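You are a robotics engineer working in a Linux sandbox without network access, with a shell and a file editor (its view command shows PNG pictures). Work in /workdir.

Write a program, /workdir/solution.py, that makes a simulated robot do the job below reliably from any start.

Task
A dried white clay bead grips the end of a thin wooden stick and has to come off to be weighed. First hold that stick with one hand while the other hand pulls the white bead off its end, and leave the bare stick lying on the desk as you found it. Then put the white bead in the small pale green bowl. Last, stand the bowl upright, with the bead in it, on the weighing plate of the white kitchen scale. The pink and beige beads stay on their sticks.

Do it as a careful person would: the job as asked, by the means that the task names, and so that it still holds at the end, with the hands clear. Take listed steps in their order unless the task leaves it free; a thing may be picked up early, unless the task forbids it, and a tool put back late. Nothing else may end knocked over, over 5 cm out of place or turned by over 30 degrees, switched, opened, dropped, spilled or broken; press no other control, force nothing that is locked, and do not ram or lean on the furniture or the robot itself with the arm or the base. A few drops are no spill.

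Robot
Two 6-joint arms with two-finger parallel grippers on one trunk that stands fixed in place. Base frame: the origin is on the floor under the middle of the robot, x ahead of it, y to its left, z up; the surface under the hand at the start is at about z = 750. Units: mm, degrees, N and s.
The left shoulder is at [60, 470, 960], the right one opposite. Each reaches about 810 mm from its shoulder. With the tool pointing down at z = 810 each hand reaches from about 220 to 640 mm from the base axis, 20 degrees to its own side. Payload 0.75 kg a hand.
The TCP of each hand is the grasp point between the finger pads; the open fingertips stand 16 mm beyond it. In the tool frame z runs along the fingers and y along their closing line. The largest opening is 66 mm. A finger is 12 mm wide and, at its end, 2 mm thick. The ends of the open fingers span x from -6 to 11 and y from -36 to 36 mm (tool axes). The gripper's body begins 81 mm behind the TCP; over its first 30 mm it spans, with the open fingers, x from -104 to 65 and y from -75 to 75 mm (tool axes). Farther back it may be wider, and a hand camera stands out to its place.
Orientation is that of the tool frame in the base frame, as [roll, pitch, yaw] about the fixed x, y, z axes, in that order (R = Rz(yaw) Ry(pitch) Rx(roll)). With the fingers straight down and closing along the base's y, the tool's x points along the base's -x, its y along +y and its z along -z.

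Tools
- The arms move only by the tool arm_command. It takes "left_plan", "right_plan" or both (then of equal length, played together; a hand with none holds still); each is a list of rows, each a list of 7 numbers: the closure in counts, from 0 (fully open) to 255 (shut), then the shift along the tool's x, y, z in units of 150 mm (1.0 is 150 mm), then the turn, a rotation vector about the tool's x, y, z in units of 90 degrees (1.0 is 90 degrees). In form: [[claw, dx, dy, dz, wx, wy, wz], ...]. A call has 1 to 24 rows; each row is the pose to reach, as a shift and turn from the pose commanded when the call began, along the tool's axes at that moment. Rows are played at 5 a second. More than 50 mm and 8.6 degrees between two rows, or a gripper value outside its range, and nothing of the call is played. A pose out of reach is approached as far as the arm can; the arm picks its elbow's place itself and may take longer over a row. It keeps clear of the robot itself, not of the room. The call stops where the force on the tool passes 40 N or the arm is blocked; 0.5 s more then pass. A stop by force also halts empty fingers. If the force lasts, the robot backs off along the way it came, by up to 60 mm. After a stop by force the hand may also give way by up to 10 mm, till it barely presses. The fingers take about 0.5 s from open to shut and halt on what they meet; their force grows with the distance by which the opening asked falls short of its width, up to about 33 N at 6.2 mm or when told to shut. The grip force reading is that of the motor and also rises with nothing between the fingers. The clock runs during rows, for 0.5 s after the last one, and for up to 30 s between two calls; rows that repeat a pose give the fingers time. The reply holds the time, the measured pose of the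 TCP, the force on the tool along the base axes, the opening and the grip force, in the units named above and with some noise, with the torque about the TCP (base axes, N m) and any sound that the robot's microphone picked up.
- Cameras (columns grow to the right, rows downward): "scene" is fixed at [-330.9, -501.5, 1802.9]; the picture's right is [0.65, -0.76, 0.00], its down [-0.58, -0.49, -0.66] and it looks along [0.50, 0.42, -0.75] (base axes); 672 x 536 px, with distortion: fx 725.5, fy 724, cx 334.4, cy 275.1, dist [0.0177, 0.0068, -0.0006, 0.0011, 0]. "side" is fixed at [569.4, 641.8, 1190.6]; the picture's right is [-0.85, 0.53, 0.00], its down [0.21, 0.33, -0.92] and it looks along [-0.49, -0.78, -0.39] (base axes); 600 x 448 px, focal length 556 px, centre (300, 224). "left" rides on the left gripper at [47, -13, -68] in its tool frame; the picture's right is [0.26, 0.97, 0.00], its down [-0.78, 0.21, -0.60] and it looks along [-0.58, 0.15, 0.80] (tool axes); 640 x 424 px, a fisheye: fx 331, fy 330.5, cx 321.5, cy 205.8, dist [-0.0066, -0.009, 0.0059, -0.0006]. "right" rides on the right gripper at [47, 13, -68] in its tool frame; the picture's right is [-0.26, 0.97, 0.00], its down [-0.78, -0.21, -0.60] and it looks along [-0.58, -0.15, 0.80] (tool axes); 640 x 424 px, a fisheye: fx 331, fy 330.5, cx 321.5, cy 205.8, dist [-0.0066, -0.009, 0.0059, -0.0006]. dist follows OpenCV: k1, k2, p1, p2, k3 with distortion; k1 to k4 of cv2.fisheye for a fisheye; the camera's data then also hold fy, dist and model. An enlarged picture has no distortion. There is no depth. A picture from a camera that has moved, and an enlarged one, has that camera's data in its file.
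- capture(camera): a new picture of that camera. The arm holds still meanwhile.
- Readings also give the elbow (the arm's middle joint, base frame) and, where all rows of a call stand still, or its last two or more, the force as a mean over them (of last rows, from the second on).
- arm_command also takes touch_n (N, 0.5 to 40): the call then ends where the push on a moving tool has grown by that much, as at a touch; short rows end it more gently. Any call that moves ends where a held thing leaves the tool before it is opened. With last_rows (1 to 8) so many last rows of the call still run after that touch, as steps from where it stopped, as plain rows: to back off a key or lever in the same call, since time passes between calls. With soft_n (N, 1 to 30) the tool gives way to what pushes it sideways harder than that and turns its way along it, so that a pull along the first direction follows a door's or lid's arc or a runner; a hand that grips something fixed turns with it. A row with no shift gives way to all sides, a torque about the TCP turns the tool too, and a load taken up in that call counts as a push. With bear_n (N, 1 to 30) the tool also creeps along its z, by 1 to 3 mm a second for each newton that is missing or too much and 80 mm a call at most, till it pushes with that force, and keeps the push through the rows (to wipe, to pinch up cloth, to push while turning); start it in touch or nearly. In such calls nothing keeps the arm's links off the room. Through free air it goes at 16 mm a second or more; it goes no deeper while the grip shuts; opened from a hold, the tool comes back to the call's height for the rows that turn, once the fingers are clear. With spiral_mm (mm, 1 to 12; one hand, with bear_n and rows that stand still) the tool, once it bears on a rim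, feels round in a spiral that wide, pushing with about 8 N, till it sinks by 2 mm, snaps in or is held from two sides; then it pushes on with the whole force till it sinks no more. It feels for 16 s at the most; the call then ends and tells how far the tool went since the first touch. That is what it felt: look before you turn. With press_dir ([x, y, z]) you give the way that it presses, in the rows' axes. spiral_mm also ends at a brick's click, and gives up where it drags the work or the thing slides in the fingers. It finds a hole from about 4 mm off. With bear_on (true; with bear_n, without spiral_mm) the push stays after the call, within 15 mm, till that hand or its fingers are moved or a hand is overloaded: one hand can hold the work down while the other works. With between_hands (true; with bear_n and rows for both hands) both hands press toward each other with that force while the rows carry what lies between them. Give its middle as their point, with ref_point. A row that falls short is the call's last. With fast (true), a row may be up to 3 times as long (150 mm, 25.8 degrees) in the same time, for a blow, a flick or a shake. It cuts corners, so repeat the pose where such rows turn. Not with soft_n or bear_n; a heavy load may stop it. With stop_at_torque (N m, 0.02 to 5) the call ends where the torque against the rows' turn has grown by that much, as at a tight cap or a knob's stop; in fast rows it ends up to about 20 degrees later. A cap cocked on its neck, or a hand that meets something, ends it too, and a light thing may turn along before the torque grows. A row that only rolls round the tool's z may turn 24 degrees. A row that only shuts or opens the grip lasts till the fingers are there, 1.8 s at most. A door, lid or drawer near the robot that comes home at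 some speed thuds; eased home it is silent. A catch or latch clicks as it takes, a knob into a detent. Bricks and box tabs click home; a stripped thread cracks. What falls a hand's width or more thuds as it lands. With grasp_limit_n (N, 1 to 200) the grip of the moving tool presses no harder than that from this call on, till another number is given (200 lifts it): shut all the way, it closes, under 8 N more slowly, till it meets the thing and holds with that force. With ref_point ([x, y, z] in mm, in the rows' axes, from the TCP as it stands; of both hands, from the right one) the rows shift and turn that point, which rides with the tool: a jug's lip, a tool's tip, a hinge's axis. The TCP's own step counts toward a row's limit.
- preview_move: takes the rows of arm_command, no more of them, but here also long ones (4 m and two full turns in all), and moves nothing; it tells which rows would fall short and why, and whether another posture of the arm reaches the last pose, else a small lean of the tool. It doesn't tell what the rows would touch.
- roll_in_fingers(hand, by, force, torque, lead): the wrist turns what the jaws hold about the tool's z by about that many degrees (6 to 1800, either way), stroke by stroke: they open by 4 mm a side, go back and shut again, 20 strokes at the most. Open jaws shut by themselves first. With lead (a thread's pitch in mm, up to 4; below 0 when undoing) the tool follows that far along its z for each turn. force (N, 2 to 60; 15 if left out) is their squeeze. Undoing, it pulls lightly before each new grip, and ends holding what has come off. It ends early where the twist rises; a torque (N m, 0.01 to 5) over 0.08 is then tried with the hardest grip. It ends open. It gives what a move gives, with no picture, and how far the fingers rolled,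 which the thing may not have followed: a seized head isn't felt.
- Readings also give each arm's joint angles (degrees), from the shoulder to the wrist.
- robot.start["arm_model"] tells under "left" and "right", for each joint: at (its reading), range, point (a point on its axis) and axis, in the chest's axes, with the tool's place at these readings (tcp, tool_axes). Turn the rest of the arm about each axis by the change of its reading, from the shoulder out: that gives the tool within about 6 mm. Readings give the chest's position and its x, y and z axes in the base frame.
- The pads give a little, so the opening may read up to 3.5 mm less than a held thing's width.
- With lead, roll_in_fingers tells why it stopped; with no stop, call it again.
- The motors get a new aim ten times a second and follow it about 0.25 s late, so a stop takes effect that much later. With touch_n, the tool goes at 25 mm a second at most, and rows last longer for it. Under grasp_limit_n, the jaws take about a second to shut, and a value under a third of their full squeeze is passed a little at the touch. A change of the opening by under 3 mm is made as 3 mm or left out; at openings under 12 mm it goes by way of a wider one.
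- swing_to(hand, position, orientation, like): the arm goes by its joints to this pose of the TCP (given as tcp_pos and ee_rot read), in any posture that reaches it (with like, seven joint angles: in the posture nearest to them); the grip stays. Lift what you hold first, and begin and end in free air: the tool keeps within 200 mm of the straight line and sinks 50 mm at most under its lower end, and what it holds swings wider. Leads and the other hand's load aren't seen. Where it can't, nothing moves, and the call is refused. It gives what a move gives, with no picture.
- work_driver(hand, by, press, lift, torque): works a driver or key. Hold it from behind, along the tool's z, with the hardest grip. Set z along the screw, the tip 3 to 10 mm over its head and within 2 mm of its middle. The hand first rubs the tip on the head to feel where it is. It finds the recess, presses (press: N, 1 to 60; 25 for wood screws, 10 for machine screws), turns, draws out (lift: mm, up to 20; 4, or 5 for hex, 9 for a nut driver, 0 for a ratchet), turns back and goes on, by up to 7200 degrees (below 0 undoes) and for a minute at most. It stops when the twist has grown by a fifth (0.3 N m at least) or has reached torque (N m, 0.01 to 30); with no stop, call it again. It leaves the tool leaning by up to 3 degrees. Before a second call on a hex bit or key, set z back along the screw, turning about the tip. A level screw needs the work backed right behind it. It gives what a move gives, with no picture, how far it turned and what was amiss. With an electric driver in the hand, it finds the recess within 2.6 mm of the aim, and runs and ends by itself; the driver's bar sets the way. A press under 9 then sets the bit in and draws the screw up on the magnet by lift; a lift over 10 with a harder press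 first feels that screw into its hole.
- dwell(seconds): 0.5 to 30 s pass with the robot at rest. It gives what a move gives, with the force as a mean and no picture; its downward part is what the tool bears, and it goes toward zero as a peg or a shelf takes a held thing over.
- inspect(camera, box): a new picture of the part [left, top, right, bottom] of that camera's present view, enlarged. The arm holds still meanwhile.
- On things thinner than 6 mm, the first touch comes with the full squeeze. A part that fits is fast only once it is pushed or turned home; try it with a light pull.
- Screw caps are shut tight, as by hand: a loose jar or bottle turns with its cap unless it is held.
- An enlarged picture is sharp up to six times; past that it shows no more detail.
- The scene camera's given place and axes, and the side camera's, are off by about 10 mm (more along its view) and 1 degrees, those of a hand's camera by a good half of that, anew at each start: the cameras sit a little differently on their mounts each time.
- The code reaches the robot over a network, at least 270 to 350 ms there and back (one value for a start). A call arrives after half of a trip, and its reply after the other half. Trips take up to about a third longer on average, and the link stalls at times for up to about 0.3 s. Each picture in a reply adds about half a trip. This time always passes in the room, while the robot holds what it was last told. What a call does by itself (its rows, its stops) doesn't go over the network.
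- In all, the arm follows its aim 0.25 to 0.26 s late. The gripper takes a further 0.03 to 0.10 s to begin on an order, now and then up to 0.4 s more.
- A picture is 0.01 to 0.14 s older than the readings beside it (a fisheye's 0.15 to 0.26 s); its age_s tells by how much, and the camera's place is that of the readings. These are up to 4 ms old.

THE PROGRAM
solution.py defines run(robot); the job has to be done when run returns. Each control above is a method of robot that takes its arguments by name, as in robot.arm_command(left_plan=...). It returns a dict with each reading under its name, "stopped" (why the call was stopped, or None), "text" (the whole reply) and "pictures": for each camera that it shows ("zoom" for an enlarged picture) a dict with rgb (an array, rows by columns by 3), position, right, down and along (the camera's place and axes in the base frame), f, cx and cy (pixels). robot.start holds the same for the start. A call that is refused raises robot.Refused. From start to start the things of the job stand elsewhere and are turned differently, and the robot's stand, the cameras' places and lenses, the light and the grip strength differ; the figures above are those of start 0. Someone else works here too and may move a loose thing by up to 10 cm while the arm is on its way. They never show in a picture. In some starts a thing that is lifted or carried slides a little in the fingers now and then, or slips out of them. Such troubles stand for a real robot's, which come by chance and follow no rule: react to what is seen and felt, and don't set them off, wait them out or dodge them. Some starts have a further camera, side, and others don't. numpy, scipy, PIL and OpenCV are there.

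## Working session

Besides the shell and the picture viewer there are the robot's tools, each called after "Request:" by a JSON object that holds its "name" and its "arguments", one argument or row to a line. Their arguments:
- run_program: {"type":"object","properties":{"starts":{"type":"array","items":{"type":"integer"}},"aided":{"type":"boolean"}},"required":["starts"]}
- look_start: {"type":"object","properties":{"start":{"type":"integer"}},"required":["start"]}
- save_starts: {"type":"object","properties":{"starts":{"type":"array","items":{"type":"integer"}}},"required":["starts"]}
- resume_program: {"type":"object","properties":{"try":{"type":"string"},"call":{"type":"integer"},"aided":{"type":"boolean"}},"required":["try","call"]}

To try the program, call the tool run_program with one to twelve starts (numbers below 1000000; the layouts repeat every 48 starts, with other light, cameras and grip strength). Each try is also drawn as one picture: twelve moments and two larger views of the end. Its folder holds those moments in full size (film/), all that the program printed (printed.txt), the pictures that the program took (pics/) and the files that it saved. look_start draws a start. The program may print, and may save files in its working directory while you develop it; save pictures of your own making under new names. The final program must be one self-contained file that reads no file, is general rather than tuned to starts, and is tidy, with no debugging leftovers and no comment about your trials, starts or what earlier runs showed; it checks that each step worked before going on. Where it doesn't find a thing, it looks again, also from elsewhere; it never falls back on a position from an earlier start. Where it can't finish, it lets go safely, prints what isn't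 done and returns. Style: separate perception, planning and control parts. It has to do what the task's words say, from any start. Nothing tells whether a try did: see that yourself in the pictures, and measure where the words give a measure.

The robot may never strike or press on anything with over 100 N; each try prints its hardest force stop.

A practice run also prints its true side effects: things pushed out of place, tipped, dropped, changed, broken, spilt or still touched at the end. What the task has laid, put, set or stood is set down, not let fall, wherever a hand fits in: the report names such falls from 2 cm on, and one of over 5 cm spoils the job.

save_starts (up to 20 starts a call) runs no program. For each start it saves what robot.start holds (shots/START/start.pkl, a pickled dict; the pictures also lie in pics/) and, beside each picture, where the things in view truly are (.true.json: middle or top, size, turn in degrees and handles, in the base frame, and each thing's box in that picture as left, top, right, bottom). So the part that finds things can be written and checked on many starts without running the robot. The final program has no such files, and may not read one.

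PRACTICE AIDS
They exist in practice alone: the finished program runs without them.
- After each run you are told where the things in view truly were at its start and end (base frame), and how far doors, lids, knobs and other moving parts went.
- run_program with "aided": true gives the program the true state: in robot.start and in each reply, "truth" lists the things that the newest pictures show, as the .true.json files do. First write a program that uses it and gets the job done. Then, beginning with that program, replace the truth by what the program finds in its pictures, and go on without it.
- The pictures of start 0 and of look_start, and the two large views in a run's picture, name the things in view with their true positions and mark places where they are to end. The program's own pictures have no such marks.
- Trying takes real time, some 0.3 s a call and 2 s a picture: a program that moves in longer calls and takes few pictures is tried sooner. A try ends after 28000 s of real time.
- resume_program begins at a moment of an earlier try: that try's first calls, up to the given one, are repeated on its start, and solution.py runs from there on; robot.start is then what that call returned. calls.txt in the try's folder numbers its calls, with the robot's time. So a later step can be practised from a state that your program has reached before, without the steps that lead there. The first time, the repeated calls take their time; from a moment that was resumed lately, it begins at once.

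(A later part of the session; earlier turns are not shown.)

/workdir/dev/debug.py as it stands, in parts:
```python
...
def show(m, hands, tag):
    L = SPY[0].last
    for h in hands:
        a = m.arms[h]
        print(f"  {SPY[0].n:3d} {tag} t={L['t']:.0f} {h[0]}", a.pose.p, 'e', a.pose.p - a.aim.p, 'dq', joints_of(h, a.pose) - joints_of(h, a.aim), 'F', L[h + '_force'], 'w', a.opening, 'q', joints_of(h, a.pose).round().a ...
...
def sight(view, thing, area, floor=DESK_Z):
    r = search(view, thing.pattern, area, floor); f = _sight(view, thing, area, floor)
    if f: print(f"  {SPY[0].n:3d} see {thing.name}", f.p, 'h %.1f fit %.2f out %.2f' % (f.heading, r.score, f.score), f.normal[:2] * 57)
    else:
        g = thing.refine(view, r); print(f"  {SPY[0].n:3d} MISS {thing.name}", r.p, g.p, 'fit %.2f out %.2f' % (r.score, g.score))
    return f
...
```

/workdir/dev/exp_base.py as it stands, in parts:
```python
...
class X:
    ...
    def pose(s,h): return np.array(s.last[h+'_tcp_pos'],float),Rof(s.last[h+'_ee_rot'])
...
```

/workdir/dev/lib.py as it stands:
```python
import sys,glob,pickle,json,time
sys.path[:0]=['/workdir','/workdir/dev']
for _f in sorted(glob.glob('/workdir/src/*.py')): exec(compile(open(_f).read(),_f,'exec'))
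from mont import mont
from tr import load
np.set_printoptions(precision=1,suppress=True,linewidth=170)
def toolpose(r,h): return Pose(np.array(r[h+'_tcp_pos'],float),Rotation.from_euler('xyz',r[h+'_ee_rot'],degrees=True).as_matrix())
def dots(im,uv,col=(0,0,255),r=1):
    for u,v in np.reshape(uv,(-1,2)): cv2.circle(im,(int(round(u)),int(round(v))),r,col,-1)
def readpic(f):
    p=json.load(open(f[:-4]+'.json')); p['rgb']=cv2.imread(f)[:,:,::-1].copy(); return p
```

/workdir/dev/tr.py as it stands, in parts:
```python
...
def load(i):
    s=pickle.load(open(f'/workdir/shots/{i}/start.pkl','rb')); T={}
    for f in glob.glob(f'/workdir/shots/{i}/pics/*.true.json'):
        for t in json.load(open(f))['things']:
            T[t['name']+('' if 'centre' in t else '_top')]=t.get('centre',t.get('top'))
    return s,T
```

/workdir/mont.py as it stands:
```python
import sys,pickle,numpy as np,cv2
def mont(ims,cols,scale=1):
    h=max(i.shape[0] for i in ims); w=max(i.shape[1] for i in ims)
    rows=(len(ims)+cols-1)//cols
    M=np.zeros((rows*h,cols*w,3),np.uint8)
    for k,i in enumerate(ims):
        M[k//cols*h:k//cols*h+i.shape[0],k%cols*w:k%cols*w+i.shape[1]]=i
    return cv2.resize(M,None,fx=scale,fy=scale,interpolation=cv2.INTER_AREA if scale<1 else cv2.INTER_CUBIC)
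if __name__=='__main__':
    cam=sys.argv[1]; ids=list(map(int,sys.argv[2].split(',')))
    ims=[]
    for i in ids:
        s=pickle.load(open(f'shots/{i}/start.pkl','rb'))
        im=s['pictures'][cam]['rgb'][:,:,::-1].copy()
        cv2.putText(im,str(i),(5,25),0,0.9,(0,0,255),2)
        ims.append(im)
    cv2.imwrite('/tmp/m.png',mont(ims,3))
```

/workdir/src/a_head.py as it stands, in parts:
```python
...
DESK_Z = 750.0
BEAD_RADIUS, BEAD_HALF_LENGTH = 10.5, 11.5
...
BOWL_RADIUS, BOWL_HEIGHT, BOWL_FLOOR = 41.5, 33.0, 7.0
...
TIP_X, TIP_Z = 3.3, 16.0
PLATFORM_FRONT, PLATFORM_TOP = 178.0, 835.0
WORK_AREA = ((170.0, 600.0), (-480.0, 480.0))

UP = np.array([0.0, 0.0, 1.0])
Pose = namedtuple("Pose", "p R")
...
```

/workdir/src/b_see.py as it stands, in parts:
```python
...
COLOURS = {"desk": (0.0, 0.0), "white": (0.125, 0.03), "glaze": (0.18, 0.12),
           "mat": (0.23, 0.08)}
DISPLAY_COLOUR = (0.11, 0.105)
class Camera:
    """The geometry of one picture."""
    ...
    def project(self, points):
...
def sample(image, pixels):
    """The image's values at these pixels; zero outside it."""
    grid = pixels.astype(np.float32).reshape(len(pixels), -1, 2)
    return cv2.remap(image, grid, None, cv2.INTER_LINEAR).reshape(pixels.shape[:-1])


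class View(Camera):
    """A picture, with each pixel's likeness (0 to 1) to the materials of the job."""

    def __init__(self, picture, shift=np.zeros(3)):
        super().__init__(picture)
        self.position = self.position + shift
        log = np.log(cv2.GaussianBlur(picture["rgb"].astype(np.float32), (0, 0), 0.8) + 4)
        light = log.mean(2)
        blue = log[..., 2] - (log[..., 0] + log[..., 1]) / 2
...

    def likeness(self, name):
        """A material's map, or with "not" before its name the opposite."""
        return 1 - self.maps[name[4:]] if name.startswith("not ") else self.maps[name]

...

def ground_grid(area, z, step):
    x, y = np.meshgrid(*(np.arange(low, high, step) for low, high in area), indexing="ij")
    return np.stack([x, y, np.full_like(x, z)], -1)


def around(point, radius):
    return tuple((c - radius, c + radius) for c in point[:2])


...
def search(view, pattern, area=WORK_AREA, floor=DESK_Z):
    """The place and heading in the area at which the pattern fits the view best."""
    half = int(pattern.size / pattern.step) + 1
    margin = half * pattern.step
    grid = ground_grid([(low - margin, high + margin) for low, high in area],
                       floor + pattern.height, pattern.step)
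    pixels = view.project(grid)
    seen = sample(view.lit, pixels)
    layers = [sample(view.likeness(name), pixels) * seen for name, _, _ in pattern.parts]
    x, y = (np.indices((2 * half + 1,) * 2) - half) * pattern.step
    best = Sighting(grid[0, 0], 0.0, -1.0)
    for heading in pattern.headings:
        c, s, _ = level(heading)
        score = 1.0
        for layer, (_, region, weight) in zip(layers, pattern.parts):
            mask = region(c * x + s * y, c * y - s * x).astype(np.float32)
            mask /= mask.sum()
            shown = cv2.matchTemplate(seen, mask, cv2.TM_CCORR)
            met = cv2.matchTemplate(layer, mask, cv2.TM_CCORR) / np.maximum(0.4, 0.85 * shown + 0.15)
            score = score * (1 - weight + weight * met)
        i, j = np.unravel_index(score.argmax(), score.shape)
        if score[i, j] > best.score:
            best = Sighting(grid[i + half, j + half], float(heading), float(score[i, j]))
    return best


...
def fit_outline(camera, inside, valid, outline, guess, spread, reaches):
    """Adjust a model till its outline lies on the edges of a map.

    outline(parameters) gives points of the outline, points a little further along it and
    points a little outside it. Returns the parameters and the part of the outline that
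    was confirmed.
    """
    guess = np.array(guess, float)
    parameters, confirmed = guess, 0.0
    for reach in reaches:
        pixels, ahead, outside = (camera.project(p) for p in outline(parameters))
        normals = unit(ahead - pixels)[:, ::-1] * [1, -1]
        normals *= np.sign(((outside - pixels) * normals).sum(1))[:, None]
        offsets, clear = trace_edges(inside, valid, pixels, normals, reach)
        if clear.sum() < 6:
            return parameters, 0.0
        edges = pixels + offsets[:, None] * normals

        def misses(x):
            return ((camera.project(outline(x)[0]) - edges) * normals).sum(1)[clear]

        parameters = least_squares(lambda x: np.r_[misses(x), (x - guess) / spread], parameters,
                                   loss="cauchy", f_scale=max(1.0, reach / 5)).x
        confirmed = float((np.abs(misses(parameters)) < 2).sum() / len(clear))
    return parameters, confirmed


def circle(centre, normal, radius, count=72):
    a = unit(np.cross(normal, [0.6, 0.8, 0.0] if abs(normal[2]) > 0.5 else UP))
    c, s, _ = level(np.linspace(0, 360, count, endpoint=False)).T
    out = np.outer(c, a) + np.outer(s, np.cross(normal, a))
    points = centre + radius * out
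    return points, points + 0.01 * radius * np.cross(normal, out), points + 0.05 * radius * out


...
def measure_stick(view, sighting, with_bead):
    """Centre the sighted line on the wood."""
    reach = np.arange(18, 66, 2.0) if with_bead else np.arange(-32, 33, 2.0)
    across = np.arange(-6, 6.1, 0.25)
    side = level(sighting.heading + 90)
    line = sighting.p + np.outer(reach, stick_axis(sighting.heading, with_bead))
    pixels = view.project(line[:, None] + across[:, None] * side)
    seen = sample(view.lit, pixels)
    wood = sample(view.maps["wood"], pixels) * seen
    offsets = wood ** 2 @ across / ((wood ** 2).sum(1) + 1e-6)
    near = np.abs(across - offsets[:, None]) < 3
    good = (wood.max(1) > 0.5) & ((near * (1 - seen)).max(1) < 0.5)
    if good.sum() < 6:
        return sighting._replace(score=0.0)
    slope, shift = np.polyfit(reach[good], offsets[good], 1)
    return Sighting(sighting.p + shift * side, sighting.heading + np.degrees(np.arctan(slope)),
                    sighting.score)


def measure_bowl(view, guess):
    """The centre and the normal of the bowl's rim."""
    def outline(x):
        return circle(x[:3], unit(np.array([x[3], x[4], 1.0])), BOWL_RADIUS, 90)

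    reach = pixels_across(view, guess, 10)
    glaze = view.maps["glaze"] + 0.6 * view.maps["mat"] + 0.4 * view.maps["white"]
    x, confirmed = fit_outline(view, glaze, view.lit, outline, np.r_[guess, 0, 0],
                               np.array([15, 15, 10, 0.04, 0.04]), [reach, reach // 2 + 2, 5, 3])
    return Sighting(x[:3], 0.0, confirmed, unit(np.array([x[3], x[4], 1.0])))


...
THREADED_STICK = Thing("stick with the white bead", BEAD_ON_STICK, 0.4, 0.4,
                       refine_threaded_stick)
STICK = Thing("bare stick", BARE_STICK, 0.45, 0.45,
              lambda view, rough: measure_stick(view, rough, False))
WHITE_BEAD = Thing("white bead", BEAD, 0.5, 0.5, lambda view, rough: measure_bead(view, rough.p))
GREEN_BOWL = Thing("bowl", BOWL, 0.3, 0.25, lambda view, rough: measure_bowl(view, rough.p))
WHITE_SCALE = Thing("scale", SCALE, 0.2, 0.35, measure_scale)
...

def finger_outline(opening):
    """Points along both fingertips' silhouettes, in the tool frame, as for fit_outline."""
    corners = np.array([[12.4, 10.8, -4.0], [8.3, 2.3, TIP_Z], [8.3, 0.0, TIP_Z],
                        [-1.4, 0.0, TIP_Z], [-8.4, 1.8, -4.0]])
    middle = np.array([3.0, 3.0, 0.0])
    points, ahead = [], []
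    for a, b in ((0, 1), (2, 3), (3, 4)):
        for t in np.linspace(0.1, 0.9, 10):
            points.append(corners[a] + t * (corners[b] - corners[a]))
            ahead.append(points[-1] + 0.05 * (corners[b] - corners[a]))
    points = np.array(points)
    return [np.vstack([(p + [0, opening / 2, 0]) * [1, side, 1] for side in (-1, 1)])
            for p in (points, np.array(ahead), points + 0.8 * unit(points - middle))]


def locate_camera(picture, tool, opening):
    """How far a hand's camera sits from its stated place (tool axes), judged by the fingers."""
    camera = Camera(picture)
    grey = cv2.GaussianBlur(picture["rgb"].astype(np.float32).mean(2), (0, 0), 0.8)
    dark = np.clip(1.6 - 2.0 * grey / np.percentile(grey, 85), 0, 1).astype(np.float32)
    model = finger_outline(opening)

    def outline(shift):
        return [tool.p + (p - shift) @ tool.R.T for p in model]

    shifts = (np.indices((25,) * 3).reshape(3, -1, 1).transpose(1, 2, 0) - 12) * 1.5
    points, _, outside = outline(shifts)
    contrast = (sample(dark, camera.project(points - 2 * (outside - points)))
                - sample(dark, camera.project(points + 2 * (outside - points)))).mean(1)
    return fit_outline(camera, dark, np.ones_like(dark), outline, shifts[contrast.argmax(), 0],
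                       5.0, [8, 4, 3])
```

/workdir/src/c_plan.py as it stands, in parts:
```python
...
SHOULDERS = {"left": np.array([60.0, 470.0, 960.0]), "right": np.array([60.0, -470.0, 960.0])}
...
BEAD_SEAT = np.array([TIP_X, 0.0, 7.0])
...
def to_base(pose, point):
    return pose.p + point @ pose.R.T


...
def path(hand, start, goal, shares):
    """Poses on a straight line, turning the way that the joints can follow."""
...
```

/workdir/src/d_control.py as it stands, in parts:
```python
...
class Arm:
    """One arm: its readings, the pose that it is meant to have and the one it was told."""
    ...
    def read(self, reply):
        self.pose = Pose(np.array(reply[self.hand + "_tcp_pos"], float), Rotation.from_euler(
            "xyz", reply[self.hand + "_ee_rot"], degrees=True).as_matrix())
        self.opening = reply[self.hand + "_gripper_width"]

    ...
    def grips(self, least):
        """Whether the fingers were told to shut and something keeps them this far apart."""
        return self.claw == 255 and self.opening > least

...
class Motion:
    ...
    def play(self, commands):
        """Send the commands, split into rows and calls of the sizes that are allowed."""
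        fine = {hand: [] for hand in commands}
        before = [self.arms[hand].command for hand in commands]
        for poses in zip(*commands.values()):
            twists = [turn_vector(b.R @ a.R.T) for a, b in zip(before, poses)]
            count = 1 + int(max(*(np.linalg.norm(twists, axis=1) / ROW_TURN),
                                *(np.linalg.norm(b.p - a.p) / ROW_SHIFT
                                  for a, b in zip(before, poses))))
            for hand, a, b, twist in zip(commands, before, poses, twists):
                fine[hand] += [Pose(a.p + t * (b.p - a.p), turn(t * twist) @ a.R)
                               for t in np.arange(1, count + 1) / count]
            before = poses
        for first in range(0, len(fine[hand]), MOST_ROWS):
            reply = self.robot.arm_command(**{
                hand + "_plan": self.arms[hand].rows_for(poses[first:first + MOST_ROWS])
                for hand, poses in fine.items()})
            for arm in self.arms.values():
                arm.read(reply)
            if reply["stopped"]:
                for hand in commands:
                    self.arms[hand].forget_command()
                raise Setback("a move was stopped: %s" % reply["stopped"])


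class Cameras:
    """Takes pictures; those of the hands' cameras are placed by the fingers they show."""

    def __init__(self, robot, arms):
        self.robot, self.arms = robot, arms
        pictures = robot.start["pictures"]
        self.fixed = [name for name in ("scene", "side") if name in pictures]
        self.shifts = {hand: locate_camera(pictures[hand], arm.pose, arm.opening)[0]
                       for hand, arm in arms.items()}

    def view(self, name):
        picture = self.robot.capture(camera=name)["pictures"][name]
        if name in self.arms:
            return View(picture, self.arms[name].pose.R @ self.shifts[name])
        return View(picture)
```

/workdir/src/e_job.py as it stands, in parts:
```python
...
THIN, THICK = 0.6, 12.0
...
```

```bash
cd /workdir; for s in 1 2 3 4 5 7 10 11 12; do echo "== $s"; grep -h "bead in left" runs/009_start$s/printed.txt | head -1; grep -h "see white bead" runs/009_start$s/printed.txt | cut -c1-90 | sed -n '3p'; grep -A2 "grip right (0,)" runs/009_start$s/printed.txt | head -2 | cut -c1-170; grep -h "see scale\|MISS scale" runs/009_start$s/printed.txt | head -1 | cut -c1-100; grep -h "^held" runs/009_start$s/printed.txt; done; python3 - <<'E'
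import json,glob,numpy as np
names=set(); D=[]
for i in range(48):
    t=json.load(open(glob.glob(f'/workdir/shots/{i}/pics/*scene.true.json')[0]))['things']
    g={x['name']:x for x in t}
    names|=set(g)
    s=np.array(g['white bead stick']['centre']); b=np.array(g['bead bowl']['centre']); w=np.array(g['white clay bead']['centre'])
    D.append((i,round(np.hypot(*(s-b)[:2])),round(np.hypot(*(w-b)[:2])),round(np.hypot(b[0]-60,b[1]-470))))
print(sorted(D,key=lambda d:d[1])[:8]); print(sorted(d[3] for d in D)); print(sorted(names))
E
```

```text
== 1
bead in left [43.3  2.6  7.2] [42.4 -0.6  7.6] 0.5138888888888888
   25 see white bead [341.7   3.9 806.7] h 0.0 fit 0.87 out 0.88 [0. 0.]
   29 grip right (0,) w 18.0 g 30.0
   30 mv t=56 r [340.6 -33.2 827.9] e [-1.2 -0.9 -2.6] dq [-0.1  0.3  0.1  0.3  0.3 -0.7] F [10.2, 12.5, -8.1] w 18.0 q [ 48 -49  93  63  30  85]
== 2
bead in left [43.9  0.2  6.6] [42.6 -1.3  4.8] 0.9861111111111112
   25 see white bead [341.    0.1 815.8] h 0.0 fit 0.87 out 0.90 [0. 0.]
   30 grip right (0,) w 18.5 g 33.1
   31 mv t=57 r [339.7 -35.1 837.9] e [-3.  -0.9 -3. ] dq [ 0.2  0.1  0.3 -0.4  0.   0.9] F [8.4, 11.9, -8.1] w 18.3 q [ 48 -50  93  60  30  89]
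   84 see scale [320.3 203.2 767.3] h 5.7 fit 0.27 out 0.62 [0. 0.]
held [ 3.6 37.2 14.9] [ 1.4 37.7 13.2] 0.14444444444444443 [ 0.1 -0.  57. ] [-0.4 -0.8 57. ]
held [ 3.7 37.  15.1] [ 1.4 37.7 13.2] 0.14444444444444443 [ 0.1 -0.1 57. ]
== 3
bead in left [44.  -0.4  6.8] [44.4 -1.   7.9] 0.3194444444444444
   24 see white bead [348.5   3.9 819.3] h 0.0 fit 0.90 out 0.97 [0. 0.]
   29 grip right (0,) w 16.6 g 33.3
   30 mv t=54 r [346.2 -31.4 840.4] e [-3.1  1.  -1.3] dq [ 0.3  0.1  0.1  0.1  0.  -0.3] F [10.0, 11.8, -8.8] w 16.6 q [ 47 -50  91  59  31  89]
   85 see scale [328.  252.8 766.3] h 2.1 fit 0.22 out 0.63 [0. 0.]
held [ 1.7 37.1 15.1] [ 4.9 39.2 17.4] 0.17777777777777778 [ 0.4  1.2 57. ] [-0.9 -0.4 57. ]
held [ 2.2 37.  15.3] [ 4.9 39.2 17.4] 0.18888888888888888 [ 0.4  1.  57. ]
held [ 3.8 35.4 17.6] [ 3.7 36.3 17. ] 0.45555555555555555 [ 1.2 -0.9 57. ] [ 0.3 -1.5 57. ]
held [ 4.5 36.3 17.9] [ 3.7 36.3 17. ] 0.26666666666666666 [ 1.3  1.1 57. ]
== 4
bead in left [44.6  1.3  7.2] [44.5 -1.6  6.9] 0.6805555555555556
   24 see white bead [354.1  -2.1 819.5] h 0.0 fit 0.89 out 0.82 [0. 0.]
   26 grip right (0,) w 18.2 g 32.7
   27 mv t=52 r [353.3 -38.  840.8] e [-1.8 -0.1 -1.9] dq [ 0.1  0.1  0.2  0.5 -0.  -0.2] F [9.3, 12.4, -7.4] w 18.2 q [ 46 -50  91  59  32  89]
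   59 see scale [327.6 250.9 766.1] h 0.9 fit 0.23 out 0.66 [0. 0.]
held [  4.4 -36.5  14.9] [  4.8 -38.3  16. ] 0.5 [ 0.5  1.9 57. ] [ 0.5  0.4 57. ]
held [  4.5 -37.   16.8] [  4.8 -38.3  16. ] 0.35555555555555557 [-0.9  1.9 57. ]
== 5
bead in left [45.  -0.5  7.7] [43.7  2.2  9.3] 0.5694444444444444
   25 see white bead [344.9   7.4 817.1] h 0.0 fit 0.89 out 0.97 [0. 0.]
   28 grip right (0,) w 17.9 g 32.5
   29 mv t=54 r [341.7 -29.1 835.5] e [-1.2  0.5 -2.8] dq [ 0.1  0.4 -0.1  0.2  0.2 -0.1] F [10.1, 13.2, -7.3] w 17.9 q [ 48 -49  91  60  30  89]
   90 see scale [330.1 305.2 766.4] h 0.7 fit 0.22 out 0.62 [0. 0.]
held [ 4.  37.2 13.3] [ 3.6 38.4 15.3] 0.5111111111111111 [ 1.3 -2.3 56.9] [ 1.1  0.1 57. ]
held [ 4.4 37.3 14.3] [ 3.6 38.4 15.3] 0.5111111111111111 [ 1.9 -2.  56.9]
held [  1.6 -37.3  14.5] [  2.8 -37.1  16.6] 0.4444444444444444 [ 0.8  0.6 57. ] [-0.1 -1.  57. ]
held [  1.6 -36.6  14.7] [  2.8 -37.1  16.6] 0.26666666666666666 [ 0.8  0.8 57. ]
== 7
bead in left [45.1  0.7  7.7] [44.3  1.1  8.5] 0.6944444444444444
   30 see white bead [362.1   1.1 822.7] h 0.0 fit 0.90 out 0.97 [0. 0.]
   34 grip right (0,) w 17.8 g 33.3
   35 mv t=60 r [360.1 -34.6 840.9] e [-1.3  1.2 -3.3] dq [ 0.2  0.4 -0.1  0.3 -0.2 -0.4] F [10.4, 12.6, -7.5] w 17.8 q [ 46 -49  89  58  32  90]
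   88 see scale [329.6 207.3 766.3] h -1.2 fit 0.71 out 0.83 [0. 0.]
held [ 3.2 37.6 13.9] [ 3.6 39.2 16.3] 0.2777777777777778 [ 2.2 -0.3 57. ] [ 1.5  0.9 57. ]
held [ 3.6 39.2 16.3] [ 3.6 39.2 16.3] 0.0 [ 0.  0. 57.]
== 10
bead in left [43.6 -0.2  5.8] [44.5 -1.9  5.6] 1.0
   24 see white bead [343.2   2.8 814.1] h 0.0 fit 0.89 out 0.93 [0. 0.]
   26 grip right (0,) w 18.0 g 29.4
   27 mv t=50 r [342.9 -32.8 835.4] e [-1.7 -0.3 -2.5] dq [ 0.   0.3 -0.1 -0.3  0.4  0.1] F [9.5, 10.3, -8.0] w 18.0 q [ 47 -49  92  60  31  88]
   58 see scale [328.6 249.4 766.6] h -1.1 fit 0.22 out 0.62 [0. 0.]
held [  2.8 -36.2  16.1] [  4.5 -38.   17.1] 0.6444444444444445 [ 1.1  0.7 57. ] [-0.4  0.2 57. ]
held [  1.9 -35.9  15.4] [  4.5 -38.   17.1] 0.35555555555555557 [-0.2  0.5 57. ]
== 11
bead in left [44.1  0.5  6. ] [45.  -1.2  5.4] 0.9861111111111112
   24 see white bead [340.4   6.5 811.8] h 0.0 fit 0.88 out 0.89 [0. 0.]
   26 grip right (0,) w 16.0 g 31.1
   27 mv t=52 r [339.5 -28.6 831.7] e [-1.7  0.  -4.2] dq [ 0.1  0.5  0.1  0.7  0.  -0.5] F [10.1, 14.2, -9.4] w 16.0 q [ 48 -49  92  61  30  88]
   59 see scale [376.  256.7 767.1] h -3.6 fit 0.27 out 0.72 [0. 0.]
held [ 6.6 37.1 15. ] [ 3.8 36.7 16.4] 0.4888888888888889 [-0.6  0.1 57. ] [ 0.8 -3.  56.9]
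held [ 6.5 37.5 15.1] [ 3.8 36.7 16.4] 0.28888888888888886 [-1.   1.3 57. ]
== 12
bead in left [44.1  0.3  6.6] [43.4  0.6  8.7] 0.5833333333333334
   25 see white bead [337.3   8.3 809.4] h 0.0 fit 0.87 out 0.96 [0. 0.]
   32 grip right (0,) w 18.1 g 32.6
   33 mv t=58 r [336.6 -29.1 829.8] e [-0.9 -0.5 -2.6] dq [ 0.   0.2  0.3  1.1 -0.2 -0.6] F [9.4, 13.2, -8.7] w 18.1 q [ 48 -49  93  63  29  86]
   89 see scale [331.  299.5 766. ] h 0.3 fit 0.23 out 0.65 [0. 0.]
held [ 2.1 36.8 14.9] [ 1.8 38.4 16.5] 0.6111111111111112 [ 1.3  2.  56.9] [ 1.5  3.  56.9]
held [ 1.2 36.7 15.2] [ 1.8 38.4 16.5] 0.6333333333333333 [ 2.2  3.  56.9]
held [  4.6 -37.   15.4] [  2.8 -38.8  16.4] 0.5333333333333333 [-2.7  2.6 56.9] [-0.8  0.5 57. ]
held [  3.6 -35.4  27.6] [  3.3 -38.8  15.1] 0.5777777777777777 [ -3.  -12.6  55.5] [-0.6  0.3 57. ]
held [  4.3 -37.6  20.1] [  3.3 -38.8  15.1] 0.4888888888888889 [ 0.3  2.2 57. ]
[(4, 103, 90, 596), (23, 103, 84, 587), (11, 112, 87, 603), (21, 120, 89, 633), (19, 128, 105, 646), (10, 140, 112, 596), (42, 146, 123, 662), (17, 154, 136, 680)]
[518, 583, 587, 595, 596, 596, 600, 603, 620, 633, 646, 646, 646, 654, 662, 671, 674, 674, 679, 680, 690, 692, 696, 698, 701, 711, 711, 725, 726, 732, 739, 740, 742, 747, 748, 750, 759, 764, 766, 767, 771, 773, 777, 790, 793, 799, 799, 864]
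['bead bowl', 'beige clay bead', 'big clay offcut', 'black clay ball', 'blue clay ball', 'blue clay tub lid', 'blue paint pan', 'clay trimming', 'clear clay roller', 'clear rolling paddle', 'creased clay boot', 'green modelling tool', 'grey craft mat', 'kitchen scale', 'kitchen scale pan', 'kitchen scale tare button', 'lamp head', 'large display base', 'modelling turntable', 'oval clay offcut', 'pink clay ball', 'pink clay bead', 'pink paint pan', 'pink tablet case', 'pointed clay offcut', 'smooth clay boot', 'steel detail rod', 'tablet back key', 'tablet case stand', 'tablet holder', 'tablet next key', 'tablet power key', 'turntable plate', 'varnish jar lid', 'white bead stick', 'white clay bead', 'white tablet', 'white work tile']
```

```bash
cd /workdir; cp -r src src_v1; python3 - <<'E'
s=open('src/b_see.py').read()
a=s.index('class View(Camera):'); b=s.index('    def likeness(self, name):')
new='''def log_colours(picture):
    """Each pixel's lightness, blueness and greenness."""
    log = np.log(cv2.GaussianBlur(picture["rgb"].astype(np.float32), (0, 0), 0.8) + 4)
    red, green, blue = np.moveaxis(log, -1, 0)
    return log.mean(2), blue - (red + green) / 2, green - red


def ground_colours(camera, channels, area):
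    """The brighter ones among the colours that this part of the desk's plane shows."""
    pixels = camera.project(ground_grid(area, DESK_Z, 5.0))
    seen = sample(np.ones_like(channels[0]), pixels) > 0.99
    values = np.stack([sample(c, pixels)[seen] if seen.sum() > 200 else c[::4, ::4].ravel()
                       for c in channels], 1)
    return values[values[:, 0] > np.percentile(values[:, 0], 90) - 0.55]


def desk_tint(picture):
    """The common colour of the desk's middle that is not another common one's white or mat."""
    values = ground_colours(Camera(picture), log_colours(picture), DESK_MIDDLE)
    edges = np.arange(-0.805, 0.81, 0.01)
    counts = cv2.GaussianBlur(np.histogram2d(*values[:, 1:].T, edges)[0], (0, 0), 2)
    merit = counts.copy()
    for name in ("white", "glaze", "mat"):
        merit -= 6 * np.roll(counts, np.round(np.array(COLOURS[name]) * 100).astype(int), (0, 1))
    return edges[list(np.unravel_index(merit.argmax(), merit.shape))] + 0.005


def smooth(image):
    small = cv2.resize(image.astype(np.float32), None, fx=0.125, fy=0.125,
                       interpolation=cv2.INTER_AREA)
    return cv2.resize(cv2.GaussianBlur(small, (0, 0), 4), image.shape[::-1])


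class View(Camera):
    """A picture, with each pixel's likeness (0 to 1) to the materials of the job.

    `clear` marks the pixels that nothing known hides, `lit` the bright ones among them.
    """

    def __init__(self, picture, tint, shift=np.zeros(3)):
        super().__init__(picture)
        self.position = self.position + shift
        channels = log_colours(picture)
        values, desk = ground_colours(self, channels, WORK_AREA), np.r_[0, tint]
        for _ in range(3):
            gap = np.linalg.norm(values[:, 1:] - desk[1:], axis=1)
            desk = np.median(values[gap <= max(0.05, gap.min())], 0)
        light, blue, green = (c - float(d) for c, d in zip(channels, desk))
        bare = (light > -0.7) & (np.hypot(blue, green) < 0.06)
        weight = smooth(bare) + 0.05
        light, blue, green = (c - smooth(c * bare) / weight for c in (light, blue, green))

        def closeness(colour):
            return np.exp(-((blue - colour[0]) ** 2 + (1.5 * (green - colour[1])) ** 2) / 0.004)

        votes = {name: closeness(colour) for name, colour in COLOURS.items()}
        total = sum(votes.values()) + 0.01
        self.maps = {name: vote / total for name, vote in votes.items()}
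        self.maps["display"] = closeness(DISPLAY_COLOUR)
        self.maps["wood"] = np.clip((-blue - 0.06) / 0.16, 0, 1)
        self.lit = np.clip((light + 0.9) / 0.2, 0, 1)
        self.clear = np.ones_like(self.lit)

    def hide(self, points):
        """Leave out the part of the picture that a thing with these corners covers."""
        hull = cv2.convexHull(self.project(points).round().astype(np.int32))
        for mask in (self.lit, self.clear):
            cv2.fillConvexPoly(mask, hull, 0.0)

'''
s=s[:a]+new+s[b:]
s=s.replace('''        parameters = least_squares(lambda x: np.r_[misses(x), (x - guess) / spread], parameters,
                                   loss="cauchy", f_scale=max(1.0, reach / 5)).x
''','''        def residuals(x):
            softened = misses(x) / np.sqrt(np.hypot(1, misses(x) / tolerance) ** 1.6)
            return np.r_[softened, (x - guess) / spread]

        tolerance = max(1.0, reach / 5)
        parameters = least_squares(residuals, parameters).x
''')
s=s.replace('''            softened = misses(x) / np.sqrt(np.hypot(1, misses(x) / tolerance) ** 1.6)
            return np.r_[softened, (x - guess) / spread]
''','''            miss = misses(x)
            return np.r_[miss / np.hypot(1, miss / tolerance) ** 0.8, (x - guess) / spread]
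''')
s=s.replace('''    glaze = view.maps["glaze"] + 0.6 * view.maps["mat"] + 0.4 * view.maps["white"]
    x, confirmed = fit_outline(view, glaze, view.lit, outline, np.r_[guess, 0, 0],''','''    glaze = (view.maps["glaze"] + 0.6 * view.maps["mat"] + 0.4 * view.maps["white"]) * view.lit
    x, confirmed = fit_outline(view, glaze, view.clear, outline, np.r_[guess, 0, 0],''')
s=s.replace('''def finger_outline(opening):''','''def finger_hulls(opening):
    """For each finger, points in the tool frame that enclose its front part."""
    tip = np.array([[x, y, TIP_Z + 1] for x in (-3, 10) for y in (-1, 4)])
    root = np.array([[x, y, -45] for x in (-25, 23) for y in (-1, 32)])
    points = np.vstack(np.linspace(tip, root, 8)) + [0, opening / 2, 0]
    return [points * [1, side, 1] for side in (-1, 1)]


def ball_hull(centre, radius):
    return np.vstack([circle(centre, normal, radius, 16)[0] for normal in np.eye(3)])


def bowl_hull(rim):
    return np.vstack([circle(rim - depth * UP, UP, radius, 24)[0]
                      for depth, radius in ((0, BOWL_RADIUS + 5), (BOWL_HEIGHT, BOWL_RADIUS - 8))])


def finger_outline(opening):''')
open('src/b_see.py','w').write(s)
s=open('src/a_head.py').read()
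s=s.replace('''WORK_AREA = ((170.0, 600.0), (-480.0, 480.0))
''','''WORK_AREA = ((170.0, 600.0), (-480.0, 480.0))
DESK_MIDDLE = ((320.0, 600.0), (-480.0, 480.0))
''')
open('src/a_head.py','w').write(s)
E
cat dev/tr.py; cat dev/t_coarse.py; cat > dev/t_tint.py <<'E'
exec(open('/workdir/dev/lib.py').read())
np.set_printoptions(precision=2)
from multiprocessing import Pool
def f(i):
    st=pickle.load(open(f'/workdir/shots/{i}/start.pkl','rb'))
    t=json.load(open(glob.glob(f'/workdir/shots/{i}/pics/*scene.true.json')[0]))['things']; g={x['name']:x for x in t}
    s=np.array(g['white bead stick']['centre']); out=[]
    for c,p in st['pictures'].items():
        cam=Camera(p); ch=log_colours(p)
        px=cam.project(ground_grid(((s[0]-90,s[0]+30),(-330,130)),750,5.)); seen=sample(np.ones_like(ch[0]),px)>.99
        v=np.stack([sample(k,px)[seen] for k in ch],1)
        if len(v)<50: out.append((c,None)); continue
        v=v[v[:,0]>np.percentile(v[:,0],90)-.4]
        d=desk_tint(p)-np.median(v,0)[1:]
        if np.linalg.norm(d)>.025: out.append((c,d,len(v)))
    return i,s[0],out
with Pool(8) as P:
    for r in P.map(f,range(48)):
        if r[2]: print(r)
E
nproc; python3 dev/t_tint.py
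```

```text
import pickle,json,glob
def load(i):
    s=pickle.load(open(f'/workdir/shots/{i}/start.pkl','rb')); T={}
    for f in glob.glob(f'/workdir/shots/{i}/pics/*.true.json'):
        for t in json.load(open(f))['things']:
            T[t['name']+('' if 'centre' in t else '_top')]=t.get('centre',t.get('top'))
    return s,T
exec(open('/workdir/dev/lib.py').read())
cv2.setNumThreads(1)
for cam in sys.argv[1:]:
  R={}
  for i in range(48):
    s,T=load(i); t=time.time(); v=View(s['pictures'][cam])
    for n,pat,tn,hd in(('stick',BEAD_ON_STICK,'white clay bead',22),('bead',BEAD,'white clay bead',0),('bare',BARE_STICK,'white bead stick',22),('bowl',BOWL,'bead bowl',0),('scale',SCALE,'kitchen scale pan_top',0)):
        r=search(v,pat); R.setdefault(n,[]).append((i,span(r.p,T[tn]),wrap(r.heading-hd),r.score))
  print(cam,time.time()-t)
  for n,a in R.items():
    a=np.array(a); ok=(a[:,1]<70)&(abs(a[:,2])<20)
    print(' ',n,ok.sum(),'maxerr %.0f'%a[ok,1].max(),'scores',np.round(np.percentile(a[ok,3],[0,10,50,100])*100),'bad',[(int(r[0]),int(r[1]),int(r[2]),int(r[3]*100)) for r in a[~ok]])
2
(0, np.float64(333.0), [('right', None)])
(2, np.float64(333.0), [('side', array([0.05, 0.02]), 1773)])
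(6, np.float64(333.0), [('right', None)])
(8, np.float64(333.0), [('left', array([-0.02, -0.01]), 92)])
(12, np.float64(333.0), [('left', None)])
(14, np.float64(333.0), [('right', None)])
(18, np.float64(333.0), [('right', None)])
(19, np.float64(333.0), [('left', None)])
(24, np.float64(333.0), [('right', None)])
(29, np.float64(333.0), [('right', None)])
(35, np.float64(333.0), [('side', array([0.16, 0.06]), 1828)])
(38, np.float64(333.0), [('left', None)])
(39, np.float64(333.0), [('right', None), ('side', array([-0.03,  0.  ]), 1999)])
(40, np.float64(333.0), [('scene', array([0.03, 0.  ]), 2059)])
(46, np.float64(333.0), [('right', None)])
```

```bash
cd /workdir; python3 - <<'E'
s=open('src/b_see.py').read()
a=s.index('def desk_tint(picture):'); b=s.index('def smooth(image):')
s=s[:a]+'''def desk_tint(values):
    """The common one of these colours that is not another common one's white or mat."""
    edges = np.arange(-0.805, 0.81, 0.01)
    counts = cv2.GaussianBlur(np.histogram2d(*values[:, 1:].T, edges)[0], (0, 0), 2)
    merit = counts.copy()
    for name in ("white", "glaze", "mat"):
        merit -= 6 * np.roll(counts, np.round(np.array(COLOURS[name]) * 100).astype(int), (0, 1))
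    return edges[list(np.unravel_index(merit.argmax(), merit.shape))] + 0.005


'''+s[b:]
open('src/b_see.py','w').write(s)
s=open('src/d_control.py').read()
a=s.index('class Cameras:')
s=s[:a]+'''class Cameras:
    """Takes pictures; those of the hands' cameras are placed by the fingers they show."""

    def __init__(self, robot, arms):
        self.robot, self.arms = robot, arms
        pictures = robot.start["pictures"]
        self.fixed = [name for name in ("scene", "side") if name in pictures]
        self.colours = {name: [] for name in (*self.fixed, *arms)}
        self.shifts = {hand: locate_camera(pictures[hand], arm.pose, arm.opening)
                       for hand, arm in arms.items()}

    def view(self, name):
        picture = self.robot.capture(camera=name)["pictures"][name]
        self.colours[name].append(
            ground_colours(Camera(picture), log_colours(picture), DESK_MIDDLE))
        tint = desk_tint(np.vstack(self.colours[name]))
        if name in self.fixed:
            return View(picture, tint)
        arm = self.arms[name]
        view = View(picture, tint, arm.pose.R @ self.shifts[name])
        for finger in finger_hulls(arm.opening):
            view.hide(to_base(arm.pose, finger))
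        if arm.grips(THICK):
            view.hide(ball_hull(to_base(arm.pose, BEAD_SEAT), BEAD_RADIUS + 4))
        return view
'''
open('src/d_control.py','w').write(s)
s=open('src/b_see.py').read()
s=s.replace('''                       5.0, [8, 4, 3])
''','''                       5.0, [8, 4, 3])[0]
''')
open('src/b_see.py','w').write(s)
E
cat > dev/replay.py <<'E'
exec(open('/workdir/dev/lib.py').read())
cv2.setNumThreads(1)
def replay(run):
    """yields (call number, camera, picture file, view-maker)"""
    L=pickle.load(open(run+'/log.pkl','rb'))
    files=[f for f in sorted(glob.glob(run+'/pics/*.png')) if not f.split('/')[-1].startswith('000')]
    start=dict(pickle.load(open('/workdir/shots/%d/start.pkl'%(int(run.split('start')[1])%48),'rb')))
    import os
    if os.path.exists(run+'/start.pkl'): start=pickle.load(open(run+'/start.pkl','rb'))
    start['pictures']={f.split('_')[-1][:-4]:readpic(f) for f in glob.glob(run+'/pics/000*.png')}
    class R:
        def capture(s,camera): return {'pictures':{camera:s.pic}}
    r=R(); r.start=start
    arms={h:Arm(h,start) for h in SHOULDERS}; cams=Cameras(r,arms); k=0
    for n,name,kw,rep in L:
        if name=='arm_command':
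            for h,a in arms.items():
                a.read(rep)
                if h+'_plan' in kw: a.claw=round(kw[h+'_plan'][-1][0])
        elif name=='capture':
            r.pic=readpic(files[k]); assert files[k].endswith(kw['camera']+'.png')
            yield n,kw['camera'],files[k],cams.view(kw['camera']),r.pic,arms
            k+=1
def truth(i):
    return load(i%48)[1]
E
cat > /tmp/t5.py <<'E'
exec(open('/workdir/dev/replay.py').read())
import re
ims=[]
for s in map(int,sys.argv[1:]):
    run=f'runs/009_start{s}'; P=open(run+'/printed.txt').read().split('\n')
    old={}
    for l in P:
        m=re.match(r'\s*(\d+) (see|MISS) (.*?) \[(.*?)\](.*)',l)
        if m: old.setdefault(int(m[1]),[]).append((m[3],np.array(m[4].split(),float),m[2],m[5]))
    T={t.name:t for t in (THREADED_STICK,STICK,WHITE_BEAD,GREEN_BOWL,WHITE_SCALE)}
    for n,cam,f,v,pic,arms in replay(run):
        for name,p,ok,rest in old.get(n,[]):
            t=T[name]; floor=DESK_Z
            if name=='white bead': floor=802.5 if p[2]>795 else p[2]-10.5
            if name=='bowl' and p[2]>792: floor=768
            r=search(v,t.pattern,around(p,60),floor); g=t.refine(v,r)
            print(s,n,f[-13:-4],name[:10],ok,'d',g.p-p,'fit %.2f out %.2f'%(r.score,g.score),g.normal[:2]*57,'| old',rest[-36:])
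E
python3 /tmp/t5.py 1 9 | awk 'NR%1==0' | cut -c1-170 | head -48
```

```text
1 5 /007_left stick with see d [-0.1  0.   0.2] fit 0.77 out 0.74 [0. 0.] | old  h 22.7 fit 0.81 out 0.88 [0. 0.]
1 7 /010_left stick with see d [-0.   0.   0.1] fit 0.83 out 1.00 [0. 0.] | old  h 22.4 fit 0.84 out 1.00 [0. 0.]
1 9 /012_left stick with see d [-0.   0.   0.1] fit 0.82 out 0.96 [0. 0.] | old  h 22.5 fit 0.84 out 0.96 [0. 0.]
1 21 027_right white bead see d [ 0.1 -0.   0.1] fit 0.87 out 1.00 [0. 0.] | old  h 0.0 fit 0.87 out 1.00 [0. 0.]
1 23 030_right white bead see d [0.1 0.  0. ] fit 0.82 out 0.96 [0. 0.] | old  h 0.0 fit 0.81 out 0.96 [0. 0.]
1 25 032_right white bead see d [-0.  -0.1  0.1] fit 0.87 out 0.88 [0. 0.] | old  h 0.0 fit 0.87 out 0.88 [0. 0.]
1 27 034_right white bead see d [-0.  -0.1  0.1] fit 0.86 out 0.85 [0. 0.] | old  h 0.0 fit 0.86 out 0.85 [0. 0.]
1 40 /051_left bare stick see d [ 0. -0.  0.] fit 0.71 out 0.71 [0. 0.] | old  h 22.3 fit 0.71 out 0.71 [0. 0.]
1 45 058_right bowl see d [ 0.8 -0.2 -0.3] fit 0.60 out 0.77 [ 0.1 -0.3] | old  h 0.0 fit 0.68 out 0.60 [-1.8  1.9]
1 47 061_right bowl MISS d [ 0.1  7.9 -4.7] fit 0.38 out 0.52 [-0.6 -0.5] | old 235.3 -97.4 766.6] fit 0.54 out 0.14
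1 49 063_right bowl see d [ 0.9 -0.2 -1.5] fit 0.58 out 0.73 [-0.3 -0.4] | old  h 0.0 fit 0.67 out 0.54 [-0.8  3.7]
1 51 066_right bowl MISS d [ 0.5  8.2 -4.9] fit 0.39 out 0.54 [-0.5 -0.3] | old 1.6 -105.5  729.6] fit 0.54 out 0.43
1 53 068_right bowl see d [ 1.1 -0.2 -1.8] fit 0.57 out 0.72 [-0.1 -0.7] | old  h 0.0 fit 0.67 out 0.57 [-0.4  4. ]
1 55 071_right bowl MISS d [ 0.7  8.  -4.5] fit 0.39 out 0.56 [-0.2 -0.4] | old 9.5 -100.7  762.6] fit 0.54 out 0.17
1 57 073_right bowl see d [ 1.  -0.1 -1.7] fit 0.57 out 0.74 [-0.1 -0.7] | old  h 0.0 fit 0.67 out 0.58 [-0.7  3.5]
1 59 076_right bowl see d [-1.7  5.3  4.6] fit 0.41 out 0.56 [-1.8 -0.2] | old  0.0 fit 0.54 out 0.36 [ -0.8 -24.9]
1 61 078_right bowl see d [-1.  -0.6  0.4] fit 0.33 out 0.46 [-1.6  0.1] | old  h 0.0 fit 0.46 out 0.27 [0.4 0.4]
1 63 080_right bowl MISS d [ 1.6 13.6 -4.1] fit 0.33 out 0.46 [-1.1 -0.1] | old 2.  -132.4  805. ] fit 0.46 out 0.00
1 66 084_right bowl see d [ 0.9 -0.3 -1.1] fit 0.59 out 0.70 [-0.7 -1.2] | old  h 0.0 fit 0.68 out 0.57 [-1.4  2.6]
1 68 086_right bowl see d [-7.5 15.4  9.8] fit 0.39 out 0.53 [-1.5 -0.2] | old  0.0 fit 0.54 out 0.38 [ 15.1 -37.6]
1 70 089_right bowl see d [-1.5  7.6  4. ] fit 0.47 out 0.57 [-3.1 -0.2] | old  0.0 fit 0.49 out 0.42 [  0.3 -35.6]
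1 72 091_right bowl see d [ 0.4 -0.1 -2.3] fit 0.46 out 0.61 [-2.7 -0.5] | old  h 0.0 fit 0.50 out 0.41 [-0.7  0.4]
1 74 093_right bowl MISS d [ 1.  14.7 -4.4] fit 0.34 out 0.46 [-1.4  0. ] | old 7.4 -126.6  782.1] fit 0.47 out 0.00
1 77 097_right bowl see d [ 1.  -0.2 -1.3] fit 0.59 out 0.71 [-0.2 -0.8] | old  h 0.0 fit 0.68 out 0.58 [-1.3  3.4]
1 79 099_right bowl MISS d [ 0.8  5.  -5. ] fit 0.38 out 0.52 [-0.1 -0.9] | old 3.  -100.   731.8] fit 0.55 out 0.39
1 81 101_right bowl see d [ 1.1 -0.2 -1.7] fit 0.59 out 0.73 [-0.2 -0.6] | old  h 0.0 fit 0.68 out 0.58 [-1.1  4.1]
1 83 104_right bowl MISS d [ 0.8  8.9 -4.9] fit 0.39 out 0.54 [-0.4 -0.6] | old 0.3 -103.7  784.2] fit 0.54 out 0.24
1 85 106_right bowl see d [ 1.2 -0.2 -1.7] fit 0.57 out 0.73 [-0.2 -0.6] | old  h 0.0 fit 0.67 out 0.56 [-1.8  3.8]
1 87 108_right bowl MISS d [ 0.7  8.5 -5.1] fit 0.38 out 0.53 [-1.1 -0.7] | old 1.8 -121.2  781.5] fit 0.54 out 0.08
9 5 /007_left stick with see d [-0.   0.   0.1] fit 0.86 out 1.00 [0. 0.] | old  h 20.3 fit 0.86 out 1.00 [0. 0.]
9 7 /009_left stick with see d [ 0.   0.1 -0. ] fit 0.87 out 1.00 [0. 0.] | old  h 20.0 fit 0.85 out 1.00 [0. 0.]
9 9 /012_left stick with see d [-0. -0.  0.] fit 0.85 out 1.00 [0. 0.] | old  h 20.0 fit 0.85 out 1.00 [0. 0.]
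9 20 026_right white bead MISS d [ 40.3 -10.9   8.3] fit 0.88 out 0.89 [0. 0.] | old 316.   12.5 813. ] fit 0.11 out 0.00
9 25 032_right white bead MISS d [ 37.7 -10.6   7.5] fit 0.89 out 0.90 [0. 0.] | old 315.9  12.3 813. ] fit 0.13 out 0.00
9 30 038_right white bead MISS d [ 41.  -13.8   8.3] fit 0.88 out 0.90 [0. 0.] | old 315.8  14.5 813. ] fit 0.14 out 0.00
9 35 044_right white bead MISS d [59.5 32.8  3.4] fit 0.89 out 0.89 [0. 0.] | old 348.5 -62.9 897.6] fit 0.11 out 0.12
9 40 050_right white bead MISS d [ 39.3 -10.9   4.1] fit 0.89 out 0.90 [0. 0.] | old 316.5  12.6 813. ] fit 0.12 out 0.00
9 45 056_right white bead MISS d [38.6 -8.5  2.8] fit 0.89 out 0.90 [0. 0.] | old 317.2  11.1 813. ] fit 0.12 out 0.00
9 50 062_right white bead MISS d [38.2 -7.2  2.7] fit 0.89 out 0.89 [0. 0.] | old 316.1  10.1 813. ] fit 0.12 out 0.00
9 55 068_right white bead MISS d [58.6 29.5  3.8] fit 0.89 out 0.88 [0. 0.] | old 350.4 -66.2 903.1] fit 0.12 out 0.12
```

```bash
cd /workdir; python3 - <<'E'
s=open('src/b_see.py').read()
a=s.index('    def likeness(self, name):'); b=s.index('def ground_grid(')
s=s[:a]+'''    def evidence(self, name, points):
        """At each point: whether the material (or "not" it) shows, and whether one can tell."""
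        pixels = self.project(points)
        shows = sample(self.maps[name.split()[-1]] * self.lit, pixels)
        if name.startswith("not "):
            seen = sample(self.clear, pixels)
            return seen - shows, seen
        return shows, sample(self.lit, pixels)


'''+s[b:]
s=s.replace('''    pixels = view.project(grid)
    seen = sample(view.lit, pixels)
    layers = [sample(view.likeness(name), pixels) * seen for name, _, _ in pattern.parts]
''','''    layers = [view.evidence(name, grid) for name, _, _ in pattern.parts]
''')
s=s.replace('''        for layer, (_, region, weight) in zip(layers, pattern.parts):
            mask = region(c * x + s * y, c * y - s * x).astype(np.float32)
            mask /= mask.sum()
            shown = cv2.matchTemplate(seen, mask, cv2.TM_CCORR)
            met = cv2.matchTemplate(layer, mask, cv2.TM_CCORR) / np.maximum(0.4, 0.85 * shown + 0.15)
            score = score * (1 - weight + weight * met)
''','''        for layer, (_, region, weight) in zip(layers, pattern.parts):
            mask = region(c * x + s * y, c * y - s * x).astype(np.float32)
            shows, seen = (cv2.matchTemplate(m, mask / mask.sum(), cv2.TM_CCORR) for m in layer)
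            score = score * (1 - weight + weight * shows / np.maximum(0.4, 0.85 * seen + 0.15))
''')
s=s.replace('''    pixels = view.project(line[:, None] + across[:, None] * side)
    seen = sample(view.lit, pixels)
    wood = sample(view.maps["wood"], pixels) * seen
''','''    wood, seen = view.evidence("wood", line[:, None] + across[:, None] * side)
''')
open('src/b_see.py','w').write(s)
E
sed -i 's/v=View(s\[.pictures.\]\[cam\])/p=s["pictures"][cam]; v=View(p,desk_tint(ground_colours(Camera(p),log_colours(p),DESK_MIDDLE)))/' dev/t_coarse.py
(python3 dev/t_coarse.py side > /tmp/c2.txt &) ; time python3 dev/t_coarse.py scene; sleep 20; cat /tmp/c2.txt
```

```text
scene 3.1726036071777344
  stick 48 maxerr 56 scores [33. 42. 55. 74.] bad []
  bead 48 maxerr 53 scores [64. 82. 91. 93.] bad []
  bare 47 maxerr 50 scores [23. 31. 47. 73.] bad [(45, 497, -13, 22)]
  bowl 48 maxerr 44 scores [30. 72. 77. 85.] bad []
  scale 47 maxerr 64 scores [14. 34. 77. 86.] bad [(32, 218, -180, 19)]
side 3.217017650604248
  stick 46 maxerr 61 scores [17. 33. 49. 67.] bad [(23, 8, 22, 30), (35, 261, 150, 6)]
  bead 43 maxerr 68 scores [64. 69. 78. 92.] bad [(2, 368, 0, 60), (18, 353, 0, 78), (25, 140, 0, 67), (33, 448, 0, 67), (35, 208, 0, 28)]
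  bare 45 maxerr 62 scores [14. 29. 48. 78.] bad [(27, 274, 62, 36), (35, 272, 53, 29), (44, 447, 74, 19)]
  bowl 47 maxerr 55 scores [57. 65. 75. 90.] bad [(35, 293, 0, 22)]
  scale 44 maxerr 47 scores [20. 53. 69. 79.] bad [(2, 196, 90, 5), (31, 10, 90, 23), (35, 393, 42, 0), (38, 91, 6, 36)]
real	2m35.851s
user	2m33.926s
sys	0m1.082s
```

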